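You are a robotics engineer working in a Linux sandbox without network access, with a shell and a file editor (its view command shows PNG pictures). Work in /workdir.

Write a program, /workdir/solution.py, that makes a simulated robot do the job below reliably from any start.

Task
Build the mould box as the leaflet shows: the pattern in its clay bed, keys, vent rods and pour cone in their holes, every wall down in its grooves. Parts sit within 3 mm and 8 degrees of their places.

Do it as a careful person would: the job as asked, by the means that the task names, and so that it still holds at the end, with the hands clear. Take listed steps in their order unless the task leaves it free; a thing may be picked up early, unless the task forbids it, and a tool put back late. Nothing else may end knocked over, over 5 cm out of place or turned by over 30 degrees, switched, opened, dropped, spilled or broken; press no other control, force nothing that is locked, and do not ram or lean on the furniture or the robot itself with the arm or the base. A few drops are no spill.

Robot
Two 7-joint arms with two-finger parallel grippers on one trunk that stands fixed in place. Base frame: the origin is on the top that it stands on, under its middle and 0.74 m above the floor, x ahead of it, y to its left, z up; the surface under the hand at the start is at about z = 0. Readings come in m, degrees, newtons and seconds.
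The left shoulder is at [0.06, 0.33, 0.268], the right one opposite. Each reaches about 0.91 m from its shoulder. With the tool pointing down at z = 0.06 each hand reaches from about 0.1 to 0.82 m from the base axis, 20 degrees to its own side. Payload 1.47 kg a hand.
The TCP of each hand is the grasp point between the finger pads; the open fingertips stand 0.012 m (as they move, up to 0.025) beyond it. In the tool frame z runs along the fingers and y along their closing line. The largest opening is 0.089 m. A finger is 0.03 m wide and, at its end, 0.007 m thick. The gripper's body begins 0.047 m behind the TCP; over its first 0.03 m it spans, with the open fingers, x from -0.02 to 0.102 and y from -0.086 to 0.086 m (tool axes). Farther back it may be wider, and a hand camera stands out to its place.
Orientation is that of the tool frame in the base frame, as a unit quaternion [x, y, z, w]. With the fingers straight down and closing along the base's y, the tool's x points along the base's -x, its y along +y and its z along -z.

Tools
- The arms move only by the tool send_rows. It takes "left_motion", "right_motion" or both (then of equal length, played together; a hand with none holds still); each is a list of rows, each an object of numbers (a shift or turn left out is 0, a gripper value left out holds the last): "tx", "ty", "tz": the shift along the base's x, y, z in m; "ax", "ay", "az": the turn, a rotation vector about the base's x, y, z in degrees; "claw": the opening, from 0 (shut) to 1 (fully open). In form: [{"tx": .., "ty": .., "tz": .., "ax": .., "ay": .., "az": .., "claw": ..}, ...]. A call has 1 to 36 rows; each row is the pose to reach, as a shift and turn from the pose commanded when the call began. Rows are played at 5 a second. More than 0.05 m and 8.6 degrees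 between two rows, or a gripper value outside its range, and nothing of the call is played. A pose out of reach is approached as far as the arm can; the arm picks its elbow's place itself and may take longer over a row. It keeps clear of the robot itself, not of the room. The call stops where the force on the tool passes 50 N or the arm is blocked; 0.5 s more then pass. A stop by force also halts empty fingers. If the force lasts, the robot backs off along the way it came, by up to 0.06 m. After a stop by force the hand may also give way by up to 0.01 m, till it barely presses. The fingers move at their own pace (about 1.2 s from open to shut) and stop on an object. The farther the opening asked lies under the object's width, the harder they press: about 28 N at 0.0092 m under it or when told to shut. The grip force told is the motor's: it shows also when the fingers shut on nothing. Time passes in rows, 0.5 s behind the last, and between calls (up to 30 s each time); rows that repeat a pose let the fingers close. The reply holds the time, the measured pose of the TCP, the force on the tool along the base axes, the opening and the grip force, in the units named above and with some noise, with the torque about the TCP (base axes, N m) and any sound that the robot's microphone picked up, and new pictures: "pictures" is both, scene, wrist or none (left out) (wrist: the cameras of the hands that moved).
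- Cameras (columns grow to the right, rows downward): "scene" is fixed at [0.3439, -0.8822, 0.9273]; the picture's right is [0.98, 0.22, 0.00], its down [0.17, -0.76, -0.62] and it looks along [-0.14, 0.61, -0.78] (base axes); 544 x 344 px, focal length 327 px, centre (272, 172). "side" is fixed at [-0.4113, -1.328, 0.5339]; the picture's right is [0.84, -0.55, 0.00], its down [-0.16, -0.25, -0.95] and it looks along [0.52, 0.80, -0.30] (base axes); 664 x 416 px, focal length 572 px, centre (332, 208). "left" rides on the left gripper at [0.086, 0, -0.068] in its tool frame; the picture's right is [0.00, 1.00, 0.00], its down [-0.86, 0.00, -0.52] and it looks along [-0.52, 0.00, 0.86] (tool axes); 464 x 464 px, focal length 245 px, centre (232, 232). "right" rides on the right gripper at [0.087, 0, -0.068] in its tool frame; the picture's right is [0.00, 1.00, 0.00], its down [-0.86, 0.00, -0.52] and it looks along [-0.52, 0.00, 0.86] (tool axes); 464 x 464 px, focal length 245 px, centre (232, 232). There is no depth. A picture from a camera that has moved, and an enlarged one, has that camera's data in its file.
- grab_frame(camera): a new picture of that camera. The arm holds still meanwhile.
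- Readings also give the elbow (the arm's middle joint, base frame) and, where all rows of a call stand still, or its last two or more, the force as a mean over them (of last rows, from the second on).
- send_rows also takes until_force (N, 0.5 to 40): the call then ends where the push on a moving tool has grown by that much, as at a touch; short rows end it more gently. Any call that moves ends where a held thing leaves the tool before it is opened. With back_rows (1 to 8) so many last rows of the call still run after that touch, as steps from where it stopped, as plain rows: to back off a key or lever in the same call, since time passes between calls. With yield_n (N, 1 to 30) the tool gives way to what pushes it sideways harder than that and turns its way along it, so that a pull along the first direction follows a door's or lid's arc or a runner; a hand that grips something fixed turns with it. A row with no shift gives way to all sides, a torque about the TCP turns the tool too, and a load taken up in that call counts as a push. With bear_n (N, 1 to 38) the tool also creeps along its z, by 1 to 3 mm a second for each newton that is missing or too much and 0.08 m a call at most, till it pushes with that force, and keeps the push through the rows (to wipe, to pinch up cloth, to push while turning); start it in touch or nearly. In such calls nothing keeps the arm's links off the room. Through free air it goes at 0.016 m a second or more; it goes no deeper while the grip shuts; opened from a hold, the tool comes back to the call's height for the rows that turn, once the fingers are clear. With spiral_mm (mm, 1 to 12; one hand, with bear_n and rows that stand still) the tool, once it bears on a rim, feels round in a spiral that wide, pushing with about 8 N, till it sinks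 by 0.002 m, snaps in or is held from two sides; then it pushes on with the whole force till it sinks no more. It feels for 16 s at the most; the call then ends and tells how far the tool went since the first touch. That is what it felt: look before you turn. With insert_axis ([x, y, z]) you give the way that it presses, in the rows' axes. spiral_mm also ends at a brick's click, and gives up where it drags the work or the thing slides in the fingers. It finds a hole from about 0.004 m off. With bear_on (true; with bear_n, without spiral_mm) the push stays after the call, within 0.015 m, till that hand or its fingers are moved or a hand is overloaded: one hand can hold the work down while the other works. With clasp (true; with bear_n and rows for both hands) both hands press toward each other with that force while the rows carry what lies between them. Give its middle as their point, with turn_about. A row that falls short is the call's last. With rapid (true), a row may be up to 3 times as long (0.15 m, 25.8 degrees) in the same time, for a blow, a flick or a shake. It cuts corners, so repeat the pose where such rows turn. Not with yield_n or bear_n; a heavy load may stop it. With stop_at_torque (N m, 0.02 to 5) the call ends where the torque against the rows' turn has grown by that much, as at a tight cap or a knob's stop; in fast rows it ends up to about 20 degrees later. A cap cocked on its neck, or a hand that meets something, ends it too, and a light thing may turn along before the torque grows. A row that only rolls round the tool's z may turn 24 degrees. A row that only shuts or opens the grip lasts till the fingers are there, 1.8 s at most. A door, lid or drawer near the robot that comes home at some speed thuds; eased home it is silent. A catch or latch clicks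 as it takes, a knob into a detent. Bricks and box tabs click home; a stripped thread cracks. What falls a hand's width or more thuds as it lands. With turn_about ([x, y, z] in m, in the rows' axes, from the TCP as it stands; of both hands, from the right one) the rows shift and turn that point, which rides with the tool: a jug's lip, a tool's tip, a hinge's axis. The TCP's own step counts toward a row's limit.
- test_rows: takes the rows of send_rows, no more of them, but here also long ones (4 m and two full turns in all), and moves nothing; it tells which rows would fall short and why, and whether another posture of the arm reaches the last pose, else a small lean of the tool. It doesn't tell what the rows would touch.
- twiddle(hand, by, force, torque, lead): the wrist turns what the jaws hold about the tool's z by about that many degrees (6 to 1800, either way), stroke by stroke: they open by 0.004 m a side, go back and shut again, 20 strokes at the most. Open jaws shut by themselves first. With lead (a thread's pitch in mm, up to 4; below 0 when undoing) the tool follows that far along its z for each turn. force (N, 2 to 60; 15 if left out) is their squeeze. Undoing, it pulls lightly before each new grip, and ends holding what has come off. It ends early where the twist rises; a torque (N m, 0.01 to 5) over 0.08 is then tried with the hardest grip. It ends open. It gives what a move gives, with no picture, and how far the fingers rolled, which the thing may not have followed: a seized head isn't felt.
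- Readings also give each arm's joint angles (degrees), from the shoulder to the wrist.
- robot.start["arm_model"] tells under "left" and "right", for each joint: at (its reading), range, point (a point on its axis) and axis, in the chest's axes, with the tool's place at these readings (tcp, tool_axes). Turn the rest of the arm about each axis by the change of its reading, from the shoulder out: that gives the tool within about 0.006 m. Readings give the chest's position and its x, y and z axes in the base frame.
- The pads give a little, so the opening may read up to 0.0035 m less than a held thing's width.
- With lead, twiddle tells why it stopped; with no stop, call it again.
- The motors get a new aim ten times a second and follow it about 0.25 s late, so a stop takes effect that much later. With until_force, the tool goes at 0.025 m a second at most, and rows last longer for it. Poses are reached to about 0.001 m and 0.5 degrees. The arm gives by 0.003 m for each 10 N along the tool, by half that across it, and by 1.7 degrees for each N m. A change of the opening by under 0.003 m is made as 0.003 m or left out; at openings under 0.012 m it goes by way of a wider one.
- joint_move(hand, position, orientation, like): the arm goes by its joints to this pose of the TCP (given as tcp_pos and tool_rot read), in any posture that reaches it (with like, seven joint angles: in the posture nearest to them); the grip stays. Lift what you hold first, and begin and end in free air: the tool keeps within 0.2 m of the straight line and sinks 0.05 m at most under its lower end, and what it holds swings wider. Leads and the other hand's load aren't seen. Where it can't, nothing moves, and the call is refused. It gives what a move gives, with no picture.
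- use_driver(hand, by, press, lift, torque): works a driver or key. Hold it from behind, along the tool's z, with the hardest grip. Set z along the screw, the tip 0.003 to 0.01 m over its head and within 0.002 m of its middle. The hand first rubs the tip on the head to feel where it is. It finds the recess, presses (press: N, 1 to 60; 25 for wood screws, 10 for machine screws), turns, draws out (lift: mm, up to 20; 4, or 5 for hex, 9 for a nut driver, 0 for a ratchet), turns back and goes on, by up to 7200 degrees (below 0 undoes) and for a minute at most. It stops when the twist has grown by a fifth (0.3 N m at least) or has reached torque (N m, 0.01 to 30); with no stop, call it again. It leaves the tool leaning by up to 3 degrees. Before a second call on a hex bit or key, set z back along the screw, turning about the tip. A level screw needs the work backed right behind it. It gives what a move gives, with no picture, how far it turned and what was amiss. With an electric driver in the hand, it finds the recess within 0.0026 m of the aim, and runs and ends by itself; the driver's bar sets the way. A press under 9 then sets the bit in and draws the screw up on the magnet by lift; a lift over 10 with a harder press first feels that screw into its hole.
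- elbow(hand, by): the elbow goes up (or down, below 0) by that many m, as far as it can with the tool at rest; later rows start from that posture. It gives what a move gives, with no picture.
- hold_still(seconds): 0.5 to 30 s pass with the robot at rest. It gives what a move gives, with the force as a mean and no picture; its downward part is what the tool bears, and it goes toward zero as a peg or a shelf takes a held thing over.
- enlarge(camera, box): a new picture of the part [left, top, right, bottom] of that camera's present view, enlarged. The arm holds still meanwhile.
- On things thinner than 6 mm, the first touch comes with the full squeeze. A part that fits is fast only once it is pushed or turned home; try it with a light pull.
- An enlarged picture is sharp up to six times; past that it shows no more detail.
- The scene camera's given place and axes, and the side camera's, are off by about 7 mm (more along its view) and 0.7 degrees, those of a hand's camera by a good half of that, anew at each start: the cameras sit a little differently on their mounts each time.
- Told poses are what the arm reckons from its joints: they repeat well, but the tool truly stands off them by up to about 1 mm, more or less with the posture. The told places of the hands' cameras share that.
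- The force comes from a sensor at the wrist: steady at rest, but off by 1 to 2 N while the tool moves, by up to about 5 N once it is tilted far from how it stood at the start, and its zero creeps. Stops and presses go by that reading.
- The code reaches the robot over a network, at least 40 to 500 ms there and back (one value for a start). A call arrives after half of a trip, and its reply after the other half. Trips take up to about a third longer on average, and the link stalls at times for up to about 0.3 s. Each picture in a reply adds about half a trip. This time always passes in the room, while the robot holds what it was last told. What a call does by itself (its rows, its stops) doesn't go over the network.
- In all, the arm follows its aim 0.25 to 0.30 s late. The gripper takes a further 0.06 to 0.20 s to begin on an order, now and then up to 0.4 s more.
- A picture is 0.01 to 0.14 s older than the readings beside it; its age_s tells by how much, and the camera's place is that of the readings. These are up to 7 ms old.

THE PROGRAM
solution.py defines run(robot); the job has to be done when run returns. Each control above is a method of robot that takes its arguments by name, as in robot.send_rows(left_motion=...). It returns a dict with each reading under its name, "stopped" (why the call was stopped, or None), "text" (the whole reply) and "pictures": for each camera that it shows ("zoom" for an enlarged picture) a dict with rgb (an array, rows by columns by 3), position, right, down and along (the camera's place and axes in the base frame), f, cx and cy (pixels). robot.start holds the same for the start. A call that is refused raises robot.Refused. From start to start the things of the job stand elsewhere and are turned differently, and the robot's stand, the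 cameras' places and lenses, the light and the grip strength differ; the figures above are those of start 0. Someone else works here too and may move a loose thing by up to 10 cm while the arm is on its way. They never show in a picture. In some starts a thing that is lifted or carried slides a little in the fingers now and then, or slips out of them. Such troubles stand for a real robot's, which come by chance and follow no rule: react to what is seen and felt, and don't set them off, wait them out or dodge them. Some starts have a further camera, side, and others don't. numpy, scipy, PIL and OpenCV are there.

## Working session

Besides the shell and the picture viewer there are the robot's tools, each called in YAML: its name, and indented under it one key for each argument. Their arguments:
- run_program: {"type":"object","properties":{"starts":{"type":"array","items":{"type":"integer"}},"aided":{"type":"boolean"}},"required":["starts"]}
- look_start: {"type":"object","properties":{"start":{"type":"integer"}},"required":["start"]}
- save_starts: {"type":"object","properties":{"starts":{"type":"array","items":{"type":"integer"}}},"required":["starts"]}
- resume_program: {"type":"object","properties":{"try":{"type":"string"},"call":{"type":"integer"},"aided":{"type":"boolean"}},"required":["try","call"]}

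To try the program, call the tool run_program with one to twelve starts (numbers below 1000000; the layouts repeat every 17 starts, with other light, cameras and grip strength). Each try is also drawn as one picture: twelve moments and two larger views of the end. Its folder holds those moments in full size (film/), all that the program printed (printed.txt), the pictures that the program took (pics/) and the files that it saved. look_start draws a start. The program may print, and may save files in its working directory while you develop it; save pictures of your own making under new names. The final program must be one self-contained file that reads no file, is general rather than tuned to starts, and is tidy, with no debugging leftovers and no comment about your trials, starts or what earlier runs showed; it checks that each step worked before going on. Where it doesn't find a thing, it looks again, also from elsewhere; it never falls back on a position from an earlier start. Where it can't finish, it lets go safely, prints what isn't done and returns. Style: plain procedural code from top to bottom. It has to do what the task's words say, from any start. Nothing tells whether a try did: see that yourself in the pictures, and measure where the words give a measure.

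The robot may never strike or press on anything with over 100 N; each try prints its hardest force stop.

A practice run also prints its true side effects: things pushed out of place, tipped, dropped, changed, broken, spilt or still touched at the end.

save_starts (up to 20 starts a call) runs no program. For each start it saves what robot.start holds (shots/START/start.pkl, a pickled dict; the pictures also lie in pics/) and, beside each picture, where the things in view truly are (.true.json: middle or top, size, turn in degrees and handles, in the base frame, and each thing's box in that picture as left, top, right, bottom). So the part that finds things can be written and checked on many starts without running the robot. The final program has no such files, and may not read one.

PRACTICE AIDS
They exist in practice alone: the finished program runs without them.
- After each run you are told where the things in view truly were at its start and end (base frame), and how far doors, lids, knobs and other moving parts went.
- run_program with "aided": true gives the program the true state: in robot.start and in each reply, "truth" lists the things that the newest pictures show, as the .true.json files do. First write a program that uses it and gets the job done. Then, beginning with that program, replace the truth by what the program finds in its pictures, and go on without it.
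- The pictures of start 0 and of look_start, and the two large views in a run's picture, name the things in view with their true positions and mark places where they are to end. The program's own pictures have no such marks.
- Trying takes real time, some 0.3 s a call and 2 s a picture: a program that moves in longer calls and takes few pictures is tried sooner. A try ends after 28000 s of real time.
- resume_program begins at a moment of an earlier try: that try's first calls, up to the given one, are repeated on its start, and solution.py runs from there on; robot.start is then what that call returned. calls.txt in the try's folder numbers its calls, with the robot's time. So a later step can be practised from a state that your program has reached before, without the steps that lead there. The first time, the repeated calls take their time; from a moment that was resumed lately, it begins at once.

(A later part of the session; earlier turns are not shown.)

```bash
cd /workdir && cat src/c_motion.py src/d_vision.py
```

```text
# ---------------------------------------------------------------- moving the arms

class Trouble(Exception):
    """A step did not work."""


def note(job, reply):
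    job["now"].update({name: value for name, value in reply.items() if name.startswith(HANDS)})
    return reply


def measured(job, hand):
    pose = pose_of(job["now"][hand + "_tcp_pos"])
    pose[:3, :3] = Rotation.from_quat(job["now"][hand + "_tool_rot"]).as_matrix()
    return pose


def opening_of(job, hand):
    return job["now"][hand + "_gripper_width"]


def rows_for(start, poses, opening=None):
    claw = {} if opening is None else {"claw": float(np.clip(opening / FULL_OPENING, 0, 1))}
    steps = [np.r_[pose[:3, 3] - start[:3, 3], turn_of(pose @ inverse(start))].tolist() for pose in poses]
    return [dict(zip(("tx", "ty", "tz", "ax", "ay", "az"), step), **claw) for step in steps]


def straight(start, goal, step=0.04):
    shift, turn = gap_between(start, goal)
    count = int(max(shift / step, turn / 7.5)) + 1
    return [blend(start, goal, part) for part in np.arange(1, count + 1) / count]


def send(job, hand, poses, opening=None, **options):
    """Moves the tool through these poses in one call; returns why it stopped, or None.

    Rows count from the pose last commanded. That is kept as the hand's aim, and held close to the readings.
    """
    rows = rows_for(job["aim"][hand], poses, opening)
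    stopped = note(job, job["robot"].send_rows(**{hand + "_motion": rows}, **options))["stopped"]
    arrived = not stopped and is_near(measured(job, hand), poses[-1], 0.002, 1.5)
    job["aim"][hand] = blend(poses[-1], measured(job, hand), 0.2 if arrived else 1.0)
    return stopped


def follow(job, hand, poses, opening=None):
    """Moves the tool through these poses in free air and checks that it got there."""
    for part in np.array_split(np.arange(len(poses)), len(poses) // 30 + 1):
        stopped = send(job, hand, straight(job["aim"][hand], poses[part[0]]) + [poses[i] for i in part[1:]], opening)
        if stopped:
            raise Trouble(f"the {hand} arm was {stopped}")
        if not is_near(measured(job, hand), poses[part[-1]], 0.006, 3):
            job["refused"].append((hand, poses[-1]))
            raise Trouble(f"the {hand} arm fell short")


def move(job, hand, goal, opening=None, step=0.04):
    follow(job, hand, straight(job["aim"][hand], goal, step), opening)


def rise(job, hand, by, step=0.04):
    move(job, hand, shifted(job["aim"][hand], UP * by), step=step)


def feel(job, hand, goal, force):
    """Moves slowly toward goal till the tool meets that force; returns how far above goal it ends."""
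    start = job["aim"][hand]
    stopped = send(job, hand, straight(start, goal, max(0.005, gap_between(start, goal)[0] / 34)), until_force=force)
    if not stopped and not is_near(measured(job, hand), goal, 0.004, 3):
        job["refused"].append((hand, goal))
        raise Trouble(f"the {hand} arm fell short")
    return measured(job, hand)[2, 3] - goal[2, 3]


def set_opening(job, hand, opening):
    send(job, hand, [job["aim"][hand]] * 3, opening)


def around_base(hand, pose):
    """A pose as seen from the arm's base: radius, bearing, height, the hand's turn from the bearing, its tilt."""
    offset = pose[:3, 3] - SHOULDER[hand]
    yaw = heading(pose[:3, 1]) + 90.0
    lean = pose[0, 2] * np.cos(np.radians(yaw)) + pose[1, 2] * np.sin(np.radians(yaw))
    return np.array([np.hypot(*offset[:2]), heading(offset), pose[2, 3], wrap(yaw - heading(offset)),
                     np.degrees(np.arctan2(lean, -pose[2, 2]))])


def from_base(hand, radius, bearing, height, turn, tilt):
    position = apply(pose_of((*SHOULDER[hand][:2], height), (0, 0, bearing)), [radius, 0, 0])
    return tool_pose(position, bearing + turn, tilt)


def sweep(hand, first, last):
    """Poses from one place round the arm's base to another; the wrist never winds past its seam."""
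    change = last - first
    length = np.linalg.norm([change[0], change[2], np.radians(change[1]) * max(first[0], last[0])])
    count = int(max(length / 0.045, np.hypot(change[1] + change[3], change[4]) / 8)) + 1
    return [from_base(hand, *(first + change * part)) for part in np.arange(1, count + 1) / count]


def clearance(points, pose, boxes, enough=0.012):
    """The distance from the boxes of a hand in this pose to the nearest point, up to enough."""
    local = apply(inverse(pose), points)
    corners = np.vstack(boxes)
    local = local[((local > corners.min(0) - enough) & (local < corners.max(0) + enough)).all(1)]
    gaps = [np.maximum(np.maximum(piece.min(0) - local, local - piece.max(0)), 0) for piece in boxes]
    return min(np.sqrt((gap ** 2).sum(1).min(initial=enough ** 2)) for gap in gaps)


def route(job, hand, start, goal, wrist=None):
    """Poses up from start, across over everything and down to goal. wrist is the last joint's angle at start."""
    ends = [around_base(hand, start), around_base(hand, goal)]
    if wrist is not None:
        ends[0][3] = SIDE[hand] * wrist + wrap(ends[0][3] - SIDE[hand] * wrist)
    if is_near(start, goal, 0.02, 15) and abs(ends[1][3] - ends[0][3]) < 90:
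        return straight(start, goal)
    tall, boxes = job["fixtures"][job["fixtures"][:, 2] > 0.1], hand_boxes(0.05) + [LOAD_BOX]
    for height in (0.22, 0.26, 0.30, 0.34, 0.38):
        tops = [np.r_[max(end[0], 0.2), end[1], max(end[2], height), end[3:]] for end in ends]
        if all(clearance(tall, pose, boxes) > 0.004 for pose in sweep(hand, *tops)[:-1]):
            break
    stops = [ends[0], tops[0], tops[1], ends[1]]
    poses = [pose for first, last in zip(stops, stops[1:]) if np.abs(last - first).max() > 0.002
             for pose in sweep(hand, first, last)]
    return poses[:-1] + [goal]


def route_from_here(job, hand, goal):
    return route(job, hand, job["aim"][hand], goal, job["now"][hand + "_joint angles"][6])


def in_reach(job, hand, poses, opening=None):
    """Asks the robot whether the arm can follow these poses from where it is."""
    chosen = [poses[i] for i in np.unique(np.linspace(0, len(poses) - 1, 36).round().astype(int))]
    try:
        reply = job["robot"].test_rows(**{hand + "_motion": rows_for(job["aim"][hand], chosen, opening)})
    except job["robot"].Refused:
        DEV('test refused', n=len(poses))  #dev
        return False
    if "fall short" in reply["text"]: DEV('test', hand=hand, end=around_base(hand, poses[-1]), rows=len(chosen), why=reply["text"][reply["text"].find('('):][:70].replace('\n', ' '))  #dev
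    return "fall short" not in reply["text"]


def station(hand, bearing, radius=0.37, height=0.38, turn=-90, tilt=15):
    """A high pose from which a hand looks at the table; bearing and turn count toward the arm's own side."""
    return from_base(hand, radius, bearing * SIDE[hand], height, turn * SIDE[hand], tilt)


def park(job, hand):
    rest = station(hand, 70, 0.33, 0.36, tilt=0)
    if not is_near(measured(job, hand), rest, 0.02, 180):
        follow(job, hand, route_from_here(job, hand, rest))


def other(hand):
    return HANDS[1 - HANDS.index(hand)]


def travel(job, hand, goal, opening=None):
    """Takes the hand to goal over the top of everything, with the other arm out of the way."""
    park(job, other(hand))
    follow(job, hand, route_from_here(job, hand, goal), opening)
    job["working"] = hand


# ---------------------------------------------------------------- pictures

def told_pose(picture):
    pose = pose_of(picture["position"])
    pose[:3, :3] = Rotation.from_matrix(np.c_[picture["right"], picture["down"], picture["along"]]).as_matrix()
    return pose


def make_shot(job, hand, picture):
    """A hand camera's picture with its pose and a mask of what the fingers leave free."""
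    told = told_pose(picture)
    shot = dict(hand=hand, told=told, pose=told @ job["mount"][hand], tool=told @ job["bracket"][hand],
                rgb=picture["rgb"].astype(np.float32), f=picture["f"],
                centre=np.array([picture["cx"], picture["cy"]]) - 0.5, cast=job["cast"][hand], maps={})
    fingers = [apply(shot["tool"], piece) for piece in finger_boxes(opening_of(job, hand))]
    shot["free"] = ~covered(shot, fingers, 0.012 * shot["f"])
    return shot


def look(job, hand):
    return make_shot(job, hand, job["robot"].grab_frame(camera=hand)["pictures"][hand])


def look_closer(job, shot, points):
    """An enlarged picture of the part of a shot in which these points lie; the hand has not moved since."""
    pixels, full = project(shot, points), len(shot["rgb"])
    size = int(np.clip(np.ptp(pixels, axis=0).max() + 30, full / 4, full))
    left, top = np.clip((pixels.min(0) + pixels.max(0) - size) / 2, 0, full - size).astype(int).tolist()
    reply = job["robot"].enlarge(camera=shot["hand"], box=[left, top, left + size, top + size])
    return make_shot(job, shot["hand"], reply["pictures"]["zoom"])


def project(shot, points):
    local = apply(inverse(shot["pose"]), points)
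    return local[..., :2] / np.maximum(local[..., 2:], 0.005) * shot["f"] + shot["centre"]


def pixel_size(shot, point):
    return apply(inverse(shot["pose"]), point)[2] / shot["f"]


def sample(image, pixels):
    """The image's values at these pixels; 0 outside of it."""
    grid = np.asarray(pixels, np.float32).reshape(len(pixels), -1, 2)
    values = cv2.remap(image.astype(np.float32, copy=False), grid, None, cv2.INTER_LINEAR)
    return values.reshape(np.shape(pixels)[:-1] + image.shape[2:])


def covered(shot, pieces, margin=0.0):
    """The pixels that these convex pieces cover, and a margin of so many pixels around them."""
    mask = np.zeros(shot["rgb"].shape[:2], np.uint8)
    for piece in pieces:
        pixels = np.clip(project(shot, piece), -3000, 3000)
        cv2.fillConvexPoly(mask, cv2.convexHull(np.int32(np.round(pixels * 8))), 1, shift=3)
    if margin > 0:
        return cv2.distanceTransform(1 - mask, cv2.DIST_L2, 3) <= margin
    return mask > 0


def placed_shape(kind, pose):
    return [apply(pose, piece) for piece in PARTS[kind]["shape"]]


def log_colour(shot):
    """ln(red / green), ln(green / blue) and ln(green) of each pixel."""
    logs = np.log(cv2.GaussianBlur(shot["rgb"], (0, 0), 0.7) + 4)
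    return logs[..., 0] - logs[..., 1], logs[..., 1] - logs[..., 2], logs[..., 1]


def ramp(values, low, high):
    return np.clip((values - low) / (high - low), 0, 1)


def likeness(shot, colour):
    """How much each pixel looks like this material (0 to 1), with the table's colour as the neutral one."""
    if not shot["maps"]:
        a, b, light = log_colour(shot)
        a, b = a - shot["cast"][0], b - shot["cast"][1]
        light = light - np.percentile(light[shot["free"]], 60) if shot["free"].any() else light
        lit = ramp(light, -2.2, -1.7)
        green = ramp(b / 2 - a, 0.07, 0.14) * ramp(np.abs(b), 0.25, 0.15)
        maps = dict(
            red=ramp(a - b, 0.25, 0.7),
            orange=ramp(a - 0.2 * b, 0.22, 0.4) * ramp(b - 0.3 * a, 0.0, 0.2) * lit,
            brass=ramp(b - 1.8 * a, -0.03, 0.15) * ramp(b, 0.25, 0.45) * lit,
            blue=ramp(-b, 0.35, 0.55) * lit,
            green=green * lit,
            white=ramp(-a - b, 0.04, 0.14) * ramp(b, -0.45, -0.35) * ramp(light, -0.7, -0.3) * (1 - green),
            wood=ramp(a + b, 0.18, 0.33) * ramp(a, 0.45, 0.35) * lit,
            pale=ramp(a + b, 0.06, 0.14) * ramp(a + b, 0.45, 0.36) * ramp(light, -1.0, -0.1),
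            dark=ramp(-a - b, 0.1, 0.2) * ramp(light, 0.0, -0.4),
            light=light, any=np.ones_like(light))
        shot["maps"] = {name: np.float16(values) for name, values in maps.items()}
    return np.float32(shot["maps"][colour])
```

```bash
cd /workdir && cat src/e_fit.py src/f_find.py
```

```text
# ---------------------------------------------------------------- fitting outlines to pictures

def along_loop(points, lengths, spacing):
    """Evenly spaced points on a closed loop with edges of these lengths, and the edge that each lies on."""
    ends = np.cumsum(lengths)
    places = np.arange(spacing / 2, ends[-1], spacing)
    edge = np.searchsorted(ends, places)
    rest = ((ends[edge] - places) / lengths[edge])[:, None]
    return points[edge] * rest + np.roll(points, -1, 0)[edge] * (1 - rest), edge


def loop_outline(shot, pose, loop, spacing):
    """Points of a loop that runs clockwise in the picture, and their outward normals there."""
    pixels = project(shot, apply(pose, loop))
    steps = np.roll(pixels, -1, 0) - pixels
    points, edge = along_loop(loop, np.linalg.norm(steps, axis=1) + 1e-9, spacing)
    return points, unit(np.c_[steps[edge, 1], -steps[edge, 0]])


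def silhouette(shot, pose, shape):
    """Points on a shape's outline as the camera sees it (in the shape's frame), and their normals."""
    hulls = [cv2.convexHull(np.float32(project(shot, apply(pose, piece))), returnPoints=False).ravel()
             for piece in shape]
    corners = [np.float32(project(shot, apply(pose, piece[hull]))) for piece, hull in zip(shape, hulls)]
    spacing = max(1.0, sum(cv2.arcLength(corner, True) for corner in corners) / 240)
    found = []
    for piece, hull, own in zip(shape, hulls, corners):
        points, normals = loop_outline(shot, pose, piece[hull], spacing)
        outside = project(shot, apply(pose, points)) + 1.5 * normals
        keep = [all(other is own or cv2.pointPolygonTest(other, tuple(pixel), False) < 0 for other in corners)
                for pixel in outside.tolist()]
        found.append(np.c_[points, normals][keep])
    found = np.vstack(found)
    return found[:, :3], found[:, 3:]


def clay_edges(shot, pose):
    """Points on the edges of the clay's top (in the board's frame), and their normals away from the clay."""
    loops = [np.array(CLAY_OUTLINE[::-1] + [(x, -y) for x, y in CLAY_OUTLINE]),
             np.array(BED_OUTLINE[::-1] + [(x, -y) for x, y in BED_OUTLINE])]
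    angles = np.radians(np.arange(0, 360, 15))
    for kind, foot, _, _ in PLACES:
        if kind in HOLE_RADIUS:
            loops.append(np.c_[np.cos(angles), np.sin(angles)] * HOLE_RADIUS[kind] + foot[:2])
    spacing = max(1.0, 0.002 / pixel_size(shot, pose[:3, 3]))
    found = [loop_outline(shot, pose, np.c_[loop * MM, np.full(len(loop), CLAY_TOP)], spacing) for loop in loops]
    return np.vstack([points for points, _ in found]), np.vstack([normals for _, normals in found])


def trace(shot, pixels, normals, reach, colour, usable):
    """Looks along each normal for the edge of that material: offsets in pixels, and how clear each edge is."""
    step = max(0.5, reach / 24)
    rim = int(np.ceil(max(2.0, 0.004 * shot["f"]) / step))
    count = int(np.ceil(reach / step)) + rim
    offsets = np.arange(-count, count + 1) * step
    lines = pixels[:, None] + normals[:, None] * offsets[:, None]
    profile = sample(shot["rgb"], lines)
    slope = ndimage.gaussian_filter1d(profile, max(0.7, 0.002 * shot["f"]) / step, axis=1, order=1)
    like = sample(likeness(shot, colour), lines)
    inner, outer = np.roll(like, rim, 1), np.roll(like, -rim, 1)
    if colour in ("green", "white", "any"):
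        strength = np.maximum(-slope.sum(2), 0)
        gate = inner * ramp(1 - np.roll(profile, -rim, 1).sum(2) / (np.roll(profile, rim, 1).sum(2) + 1), 0.02, 0.15)
    else:
        strength = np.linalg.norm(slope, axis=2)
        gate = np.maximum(inner - outer, 0)
    clear = sample(usable, lines) > 0.99
    gate = gate * np.roll(clear, rim, 1) * np.roll(clear, -rim, 1)
    peak = (strength >= np.roll(strength, 1, 1)) & (strength > np.roll(strength, -1, 1))
    score = (np.sqrt(strength) * gate * peak * np.exp(-(offsets / reach) ** 2))[:, rim:-rim]
    best, rows = score.argmax(1) + rim, np.arange(len(pixels))
    before, top, after = (strength[rows, best + shift] for shift in (-1, 0, 1))
    fraction = np.clip(0.5 * (before - after) / np.minimum(before - 2 * top + after, -1e-6), -0.5, 0.5)
    return offsets[best] + fraction * step, gate[rows, best] * (score.max(1) > 0)


def match_edges(shot, pose, outline, colour, reach, usable):
    """The picture's edges near an outline, as lines that the outline's points should lie on."""
    points, normals = outline
    pixels = project(shot, apply(pose, points))
    inside = sample(usable, pixels) > 0.99
    if inside.sum() < 8:
        return None
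    points, normals, pixels = points[inside], normals[inside], pixels[inside]
    size = pixel_size(shot, apply(pose, points).mean(0))
    offsets, weights = trace(shot, pixels, normals, max(reach / size, 2.0), colour, usable)
    return dict(shot=shot, points=points, normals=normals, weights=weights, size=size, seen=inside.mean(),
                levels=(pixels * normals).sum(1) + offsets, noise=max(0.25 * MM, 0.5 * size))


def misfit(match, pose, camera=None):
    shot = match["shot"] if camera is None else dict(match["shot"], pose=camera)
    pixels = project(shot, apply(pose, match["points"]))
    return ((pixels * match["normals"]).sum(1) - match["levels"]) * match["size"]


def solve(matches, errors, spread, start, reach):
    """Robust least squares. The unknowns are expected at 0, give or take spread; a spread of 0 fixes one."""
    spread = np.asarray(spread, float)
    free = np.flatnonzero(spread)
    noise = np.concatenate([np.full(len(match["points"]), match["noise"]) for match in matches])
    trust = np.concatenate([match["weights"] * min(1.0, 30 / len(match["points"])) for match in matches])
    x = np.array(start, float)
    for _ in range(4):
        error = errors(x) / noise
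        slopes = np.column_stack([(errors(x + 0.01 * spread * (np.arange(len(x)) == i)) / noise - error) / 0.01
                                  for i in free])
        weight = trust / (1 + (error * noise / np.maximum(noise, reach / 3)) ** 2) ** 2
        normal = slopes.T @ (slopes * weight[:, None]) + np.eye(len(free))
        x[free] -= np.linalg.solve(normal, slopes.T @ (error * weight) + x[free] / spread[free]) * spread[free]
    return x


def agreement(matches, pose):
    """The share of the outlines that lies on clear edges."""
    hits = [np.minimum(2 * match["weights"], 1) * (np.abs(misfit(match, pose)) < 3 * match["noise"]) for match in matches]
    return float(np.average([hit.mean() for hit in hits], weights=[match["seen"] for match in matches]))


def fit_pose(features, pose, pivot, spread, reach):
    """Shifts and turns pose, in the axes of pivot, till the outlines that go with it lie on the pictures' edges.

    A feature is a shot, the mask of its usable pixels, a function that gives an outline, and a material.
    Returns the pose and how well it agrees (0 to 1).
    """
    def moved(x):
        return pivot @ pose_of(x[:3], x[3:]) @ inverse(pivot) @ pose

    x = np.zeros(6)
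    for near in (reach, reach, max(reach / 2, 1.5 * MM), max(reach / 4, 1.5 * MM), 1.0 * MM, 1.0 * MM):
        matches = [match_edges(shot, moved(x), outline(shot, moved(x)), colour, near, usable)
                   for shot, usable, outline, colour in features]
        matches = [match for match in matches if match]
        if not matches:
            return pose, 0.0
        x = solve(matches, lambda x: np.concatenate([misfit(match, moved(x)) for match in matches]), spread, x, near)
    return moved(x), agreement(matches, moved(x))


def outline_of(shape):
    return lambda shot, pose: silhouette(shot, pose, shape)


def level_spread(shift, turn):
    return [shift, shift, 0, 0, 0, turn]


def fingertip_edges(shot):
    """Points on the outline of the open fingertips (in the tool's frame), and their normals into the fingers."""
    points, normals = [], []
    for side, ends in itertools.product((1, -1), FINGERTIP_EDGES):
        points.append(np.linspace(*ends, 8) * (1, side, 1) * MM)
        across, down = np.diff(project(shot, apply(shot["tool"], points[-1][[0, -1]])), axis=0)[0]
        normals.append(np.tile(side * unit(np.array([down, -across])), (8, 1)))
    return np.vstack(points), np.vstack(normals)


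def calibrate(job, hand, shots, close):
    """Finds how the camera truly sits on the hand, and with it where the board is; returns how well that fits.

    All shots show the open fingers. The close ones show the board, each with the wrist turned differently.
    """
    def unpack(x):
        board = job["board"] @ pose_of((x[0], x[1], 0), (0, 0, x[2]))
        return [shifted(board, sway) for sway in x[9:].reshape(-1, 3)], pose_of(x[3:6], x[6:9])

    def errors(x):
        boards, mount = unpack(x)
        return np.concatenate([misfit(match, pose, match["shot"]["told"] @ mount)
                               for match, pose in zip(matches, boards + [shot["tool"] for shot in shots]) if match])

    spread = [0.01, 0.01, 3, 0.004, 0.004, 0.005, 0.5, 0.5, 0.5] + [0.0004] * 3 * len(close)
    x = np.zeros(len(spread))
    for reach in np.array([7, 6, 4, 3, 2, 1.5, 1, 1]) * MM:
        boards, mount = unpack(x)
        matches = []
        for shot in shots + close:
            shot["pose"] = shot["told"] @ mount
        for shot, board in zip(close, boards):
            if reach > 5 * MM:
                features = [(shot, shot["free"], clay_edges, "green")]
                board, _ = fit_pose(features, board, board, [0.01, 0.01, 0.01, 1, 1, 3], 0.012)
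            matches.append(match_edges(shot, board, clay_edges(shot, board), "green", min(reach, 4 * MM), shot["free"]))
        for shot in shots if reach < 5 * MM else []:
            matches.append(match_edges(shot, shot["tool"], fingertip_edges(shot), "any", reach, shot["free"] | True))
        if not all(matches[:len(close)]):
            return 0.0
        x = solve([match for match in matches if match], errors, spread, x, 3 * reach)
    job["board"], job["mount"][hand] = job["board"] @ pose_of((x[0], x[1], 0), (0, 0, x[2])), unpack(x)[1]
    for shot in shots + close:
        shot["pose"] = shot["told"] @ job["mount"][hand]
    return agreement(matches[:len(close)], job["board"])


# ---------------------------------------------------------------- finding things

CELL = 0.003
GRID_X, GRID_Y = np.arange(-0.12, 0.80, CELL), np.arange(-0.75, 0.75, CELL)
GRID = np.stack(np.meshgrid(GRID_X, GRID_Y, indexing="ij"), -1)
LEVELS = np.arange(0.0015, 0.11, CELL)


def from_above(shot, image, height):
    """An image of this shot laid onto the grid, as if all that it shows lay at that height."""
    corner = np.array([GRID_X[0], GRID_Y[0], height]) - shot["pose"][:3, 3]
    lens = np.array([[shot["f"], 0, shot["centre"][0]], [0, shot["f"], shot["centre"][1]], [0, 0, 1]])
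    warp = lens @ shot["pose"][:3, :3].T @ np.c_[[0, CELL, 0], [CELL, 0, 0], corner]
    return cv2.warpPerspective(np.float32(image), warp, GRID.shape[1::-1], flags=cv2.WARP_INVERSE_MAP | cv2.INTER_LINEAR)


def consensus(shots, images, height, doubt=0.5):
    """The mean of the shots' images at each grid cell of that height; less where few shots see the cell."""
    total = sum(from_above(shot, image * shot["free"], height) for shot, image in zip(shots, images))
    return total / (sum(from_above(shot, shot["free"], height) for shot in shots) + doubt)


def colour_map(shots, colour, height):
    return consensus(shots, [likeness(shot, colour) for shot in shots], height)


def patches(mask):
    """The connected parts of a mask, the largest first."""
    labels, count = ndimage.label(mask)
    sizes = np.bincount(labels.ravel())[1:]
    return [labels == index + 1 for index in np.argsort(-sizes)[:6] if count]


def table_cast(shots):
    """The colour of the table top in these shots: most of what lies before the robot is table."""
    top = np.c_[GRID[90:210:3, 120:380:3].reshape(-1, 2), np.zeros(40 * 87)]
    colours = [sample(np.dstack(log_colour(shot)[:2]), project(shot, top))[sample(shot["free"], project(shot, top)) > 0.99]
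               for shot in shots]
    return np.median(np.vstack(colours), axis=0)


def best_views(shots, point, count, size=0.03):
    """The shots that show a point and its surroundings free of the fingers, and largest."""
    def worth(shot):
        shown = sample(shot["free"], project(shot, point + size * np.vstack([np.eye(3), -np.eye(3), np.zeros(3)])))
        return shown[-1] * shown.mean() ** 4 * shot["f"] / np.linalg.norm(shot["pose"][:3, 3] - point)

    return [shot for shot in sorted(shots, key=worth, reverse=True)[:count] if worth(shot) > 0]


def find_board(shots):
    """The board's pose from the green of its clay, or None."""
    found = []
    for patch in patches(colour_map(shots, "green", CLAY_TOP) > 0.5)[:3]:
        corners = cv2.boxPoints(cv2.minAreaRect(np.float32(GRID[patch])))
        side = max(corners[1] - corners[0], corners[2] - corners[1], key=np.linalg.norm)
        for turn in (0, 180):
            guess = pose_of((*corners.mean(0), 0), (0, 0, heading(side) + turn))
            features = [(shot, shot["free"], clay_edges, "green") for shot in best_views(shots, guess[:3, 3], 3, 0.08)]
            found.append(fit_pose(features, guess, guess, level_spread(0.01, 5), 0.008))
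    pose, score = max(found, key=lambda fit: fit[1], default=(None, 0))
    return pose if score > 0.4 else None


def best_strip(image, strips, headings):
    """Where on the grid a set of strips (x range, y range, weight) sums the image highest: score and pose."""
    reach = int(np.ceil(max(np.hypot(np.abs(x).max(), np.abs(y).max()) for x, y, _ in strips) / CELL))
    offsets = np.moveaxis(np.mgrid[-reach:reach + 1, -reach:reach + 1, 0:1][..., 0], 0, -1) * CELL
    best = (-np.inf, None)
    for turn in headings:
        local = apply(pose_of(turn=(0, 0, -turn)), offsets)
        kernel = np.zeros(local.shape[:2], np.float32)
        for x, y, weight in strips:
            inside = np.prod([ramp(np.minimum(local[..., i] - low, high - local[..., i]), -CELL / 2, CELL / 2)
                              for i, (low, high) in enumerate((x, y))], axis=0)
            kernel += weight * inside / inside.sum()
        scores = cv2.filter2D(np.float32(image), -1, kernel, borderType=cv2.BORDER_CONSTANT)
        cell = np.unravel_index(scores.argmax(), scores.shape)
        if scores[cell] > best[0]:
            best = (scores[cell], pose_of((*GRID[cell], 0), (0, 0, turn)))
    return best


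def grid_in(pose):
    """The grid's cells in the axes of a pose on the table."""
    return (GRID - pose[:2, 3]) @ pose[:2, :2]


def find_fixtures(shots, board):
    """Heights on the grid of what only has to be avoided: wooden holders, the clay tub, the leaning leaflet."""
    wood = ndimage.binary_opening(colour_map(shots, "wood", 0.015) > 0.35, iterations=1)
    away = np.linalg.norm(GRID - board[:2, 3], axis=2) > 0.15
    tub = max((ndimage.binary_opening((colour_map(shots, "green", height) > 0.6) & away, iterations=8)
               for height in np.arange(0.06, 0.16, 0.02)), key=np.sum)
    heights = np.maximum(0.021 * wood, 0.14 * ndimage.binary_dilation(tub, iterations=4))
    foot_line = [((0, 0.012), (-0.21, 0.21), 0.7), ((0.012, 0.08), (-0.21, 0.21), 0.3), ((-0.012, 0), (-0.21, 0.21), -1)]
    white = (colour_map(shots, "white", 0.0) - 0.5) * (np.abs(GRID[..., 0] - 0.53) < 0.19)
    score, foot = best_strip(white, foot_line, np.arange(-24, 25, 2))
    if score > 0.3:
        behind, beside = np.moveaxis(grid_in(foot), -1, 0)
        heights = np.maximum(heights, np.minimum(1.5 * (behind + CELL), 0.27) * (np.abs(beside) < 0.23))
    return heights


def face_of(kind, direction):
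    """A function that gives the outline of the face of a wall or post that looks most nearly in that direction."""
    def outline(shot, pose):
        corners, facing = PARTS[kind]["shape"][0], direction @ pose[:3, :3]
        face = corners[np.argsort(corners[:, np.abs(facing).argmax()] * max(facing, key=abs))[4:]]
        order = cv2.convexHull(np.float32(project(shot, apply(pose, face))), returnPoints=False).ravel()
        return loop_outline(shot, pose, face[order], max(1.0, 0.0015 / pixel_size(shot, middle(kind, pose))))

    return outline


def part_outline(kind):
    return face_of(kind, UP) if kind in WALLS else outline_of(PARTS[kind]["shape"])


def middle(kind, pose):
    return apply(pose, [0, 0, PARTS[kind]["length"] / 2])


def fit_part(shots, kind, pose, spread, reach):
    features = [(shot, shot["free"], part_outline(kind), PARTS[kind]["colour"]) for shot in shots]
    return fit_pose(features, pose, pose_of(middle(kind, pose)), spread, reach)


def overlap(shots, kind, pose):
    """How well the part's colour fills its silhouette and leaves a rim around it free (0 to 1)."""
    scores = []
    for shot in shots:
        like, shape = likeness(shot, PARTS[kind]["colour"]), placed_shape(kind, pose)
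        inside = covered(shot, shape) & shot["free"]
        around = covered(shot, shape, 0.008 / pixel_size(shot, pose[:3, 3])) & shot["free"]
        if inside.sum() > 8:
            scores.append(like[inside].sum() / (inside.sum() + 0.5 * like[around & ~inside].sum()))
    return float(np.mean(scores)) if scores else 0.0


def pose_along(kind, centre, axis, roll=0.0):
    """The pose of a part with the centre of its bulk there and its z along axis."""
    slope = np.degrees(np.arccos(np.clip(axis[2], -1, 1)))
    return (pose_of(centre, (0, 0, heading(axis))) @ pose_of(turn=(0, slope, 0))
            @ pose_of((0, 0, -PARTS[kind]["bulk"]), (0, 0, roll)))


def guesses_for(kind, cloud):
    """Poses that a part might have in a cloud of its colour: each with its freedom and a bonus for being likely."""
    centre = cloud.mean(0)
    axis = np.linalg.eigh(np.cov(cloud.T))[1][:, -1]
    level = np.r_[np.linalg.eigh(np.cov(cloud[:, :2].T))[1][:, -1], 0]
    signs = (1, -1) if kind in HEADED else (1,)
    guesses = []
    for height, slope in PARTS[kind]["rests"]:
        plumb = slope % 180 == 0
        turning = 20 * (kind == "post" or not plumb)
        for sign, roll in ((1, 0), (1, 45))[:1 + (kind == "post")] if plumb else [(sign, 0) for sign in signs]:
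            direction = sign * level * np.sin(np.radians(slope)) + UP * np.cos(np.radians(slope))
            guesses.append((pose_along(kind, np.r_[centre[:2], height * MM], direction, roll),
                            level_spread(0.008, turning), 0.06))
            if centre[2] > height * MM + 0.008:
                guesses.append((pose_along(kind, centre, direction, roll), [0.006, 0.006, 0.008, 0, 0, turning], 0.02))
    if abs(axis[2]) < 0.97:
        guesses += [(pose_along(kind, centre, sign * axis), [0.005] * 3 + [10] * 3, 0.0) for sign in signs]
    return guesses


def pose_from_cloud(shots, kind, cloud):
    """The pose in which a part explains a cloud of its colour best, standing, lying or leaning; and how well."""
    shots = best_views(shots, cloud.mean(0), 5, PARTS[kind]["length"] / 2)
    fits = []
    for guess, spread, bonus in guesses_for(kind, cloud):
        pose, score = fit_part(shots, kind, guess, spread, max(0.006, PARTS[kind]["length"] / 12))
        sunk = np.vstack(placed_shape(kind, pose))[:, 2].min() < -0.003
        fits.append((pose, (score + overlap(shots, kind, pose)) / 2 + bonus - 0.2 * sunk))
    return max(fits, key=lambda fit: fit[1])


def distance_from_axis(kind, pose, points):
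    local = apply(inverse(pose), points)
    return np.linalg.norm(local - np.clip(local * UP, 0, PARTS[kind]["length"]), axis=-1)


def find_coloured(shots, kind, count, allowed):
    """Poses of up to so many parts of a kind, where the shots agree on its colour in allowed space."""
    part = PARTS[kind]
    volume = np.dstack([colour_map(shots, part["colour"], height) for height in LEVELS]) * allowed
    volume = ndimage.uniform_filter(volume, max(1, int(part["width"] / CELL / 2)) | 1)
    found = []
    for _ in range(count + 4):
        peak = np.unravel_index(volume.argmax(), volume.shape)
        if volume[peak] < 0.2 or sum(score > 0.7 for _, score in found) >= count:
            break
        reach = int(part["length"] / CELL)
        window = tuple(slice(max(index - reach, 0), index + reach + 1) for index in peak[:2])
        near = volume[window]
        rows, columns, levels = np.indices(near.shape)
        points = np.concatenate([GRID[window][rows, columns], LEVELS[levels][..., None]], axis=3)
        labels, _ = ndimage.label(near > 0.7 * volume[peak], np.ones((3, 3, 3)))
        core = labels == labels.ravel()[near.argmax()]
        core = ndimage.binary_dilation(core) if core.sum() < 8 else core
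        pose, score = pose_from_cloud(shots, kind, points[core])
        near[ndimage.distance_transform_edt(~core) * CELL < part["width"] / 2 + 0.004] = 0
        if score > 0.6:
            near[distance_from_axis(kind, pose, points) < part["width"] / 2 + 0.006] = 0
        found.append((pose, score))
        found = [fit for fit in found if not any(
            rival[1] > fit[1] and distance_from_axis(kind, rival[0], middle(kind, fit[0])) < 0.8 * part["width"]
            for rival in found)]
    return [pose for pose, score in sorted(found, key=lambda fit: -fit[1])[:count] if score > 0.45]


def upper_edge(kind):
    """The strips that make the picture of a standing wall from above: a bright line with less around it."""
    half = PARTS[kind]["shape"][0][:, 0].max()
    return ([((-half, half), (-0.003, 0.003), 1)]
            + [((-half, half), np.sort([sign * 0.005, sign * 0.011]), -0.45) for sign in (1, -1)]
            + [(np.sort([sign * (half + 0.002), sign * (half + 0.012)]), (-0.003, 0.003), -0.15) for sign in (1, -1)])


def find_walls(shots, counts, allowed):
    """Kinds and poses of the walls that stand in the rack, from the bright lines of their upper edges."""
    images = [likeness(shot, "white") * np.exp(np.minimum(likeness(shot, "light"), 1.0)) for shot in shots]
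    bright = consensus(shots, images, 0.078) * allowed[..., -1]
    found = []
    for _ in range(sum(counts.values()) + 2):
        lines = {kind: best_strip(bright, upper_edge(kind), np.arange(0, 180, 2)) for kind in WALLS}
        fits = []
        for kind, (_, line) in lines.items():
            pose = shifted(line, 0.006 * UP)
            views = best_views(shots, middle(kind, pose), 4, 0.07)
            fits.append((kind, *fit_part(views, kind, pose, level_spread(0.004, 2), 0.004)))
        kind, pose, score = max(fits, key=lambda fit: fit[2] + lines[fit[0]][0] / max(line[0] for line in lines.values()))
        half = PARTS[kind]["shape"][0][:, 0].max()
        bright = np.where((np.abs(grid_in(lines[kind][1])) < (half + 0.01, 0.008)).all(2), 0, bright)
        print('   wall', kind, pose[:2, 3].round(3), [round(f[2], 2) for f in fits], [round(float(l[0]), 2) for l in lines.values()])  #dev
        if score > 0.55:
            found.append((kind, pose, score))
        if all(sum(fit[0] == kind for fit in found) >= counts[kind] for kind in WALLS):
            break
    found.sort(key=lambda fit: -fit[2])
    return [fit[:2] for kind in WALLS for fit in [fit for fit in found if fit[0] == kind][:counts[kind]]]
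```

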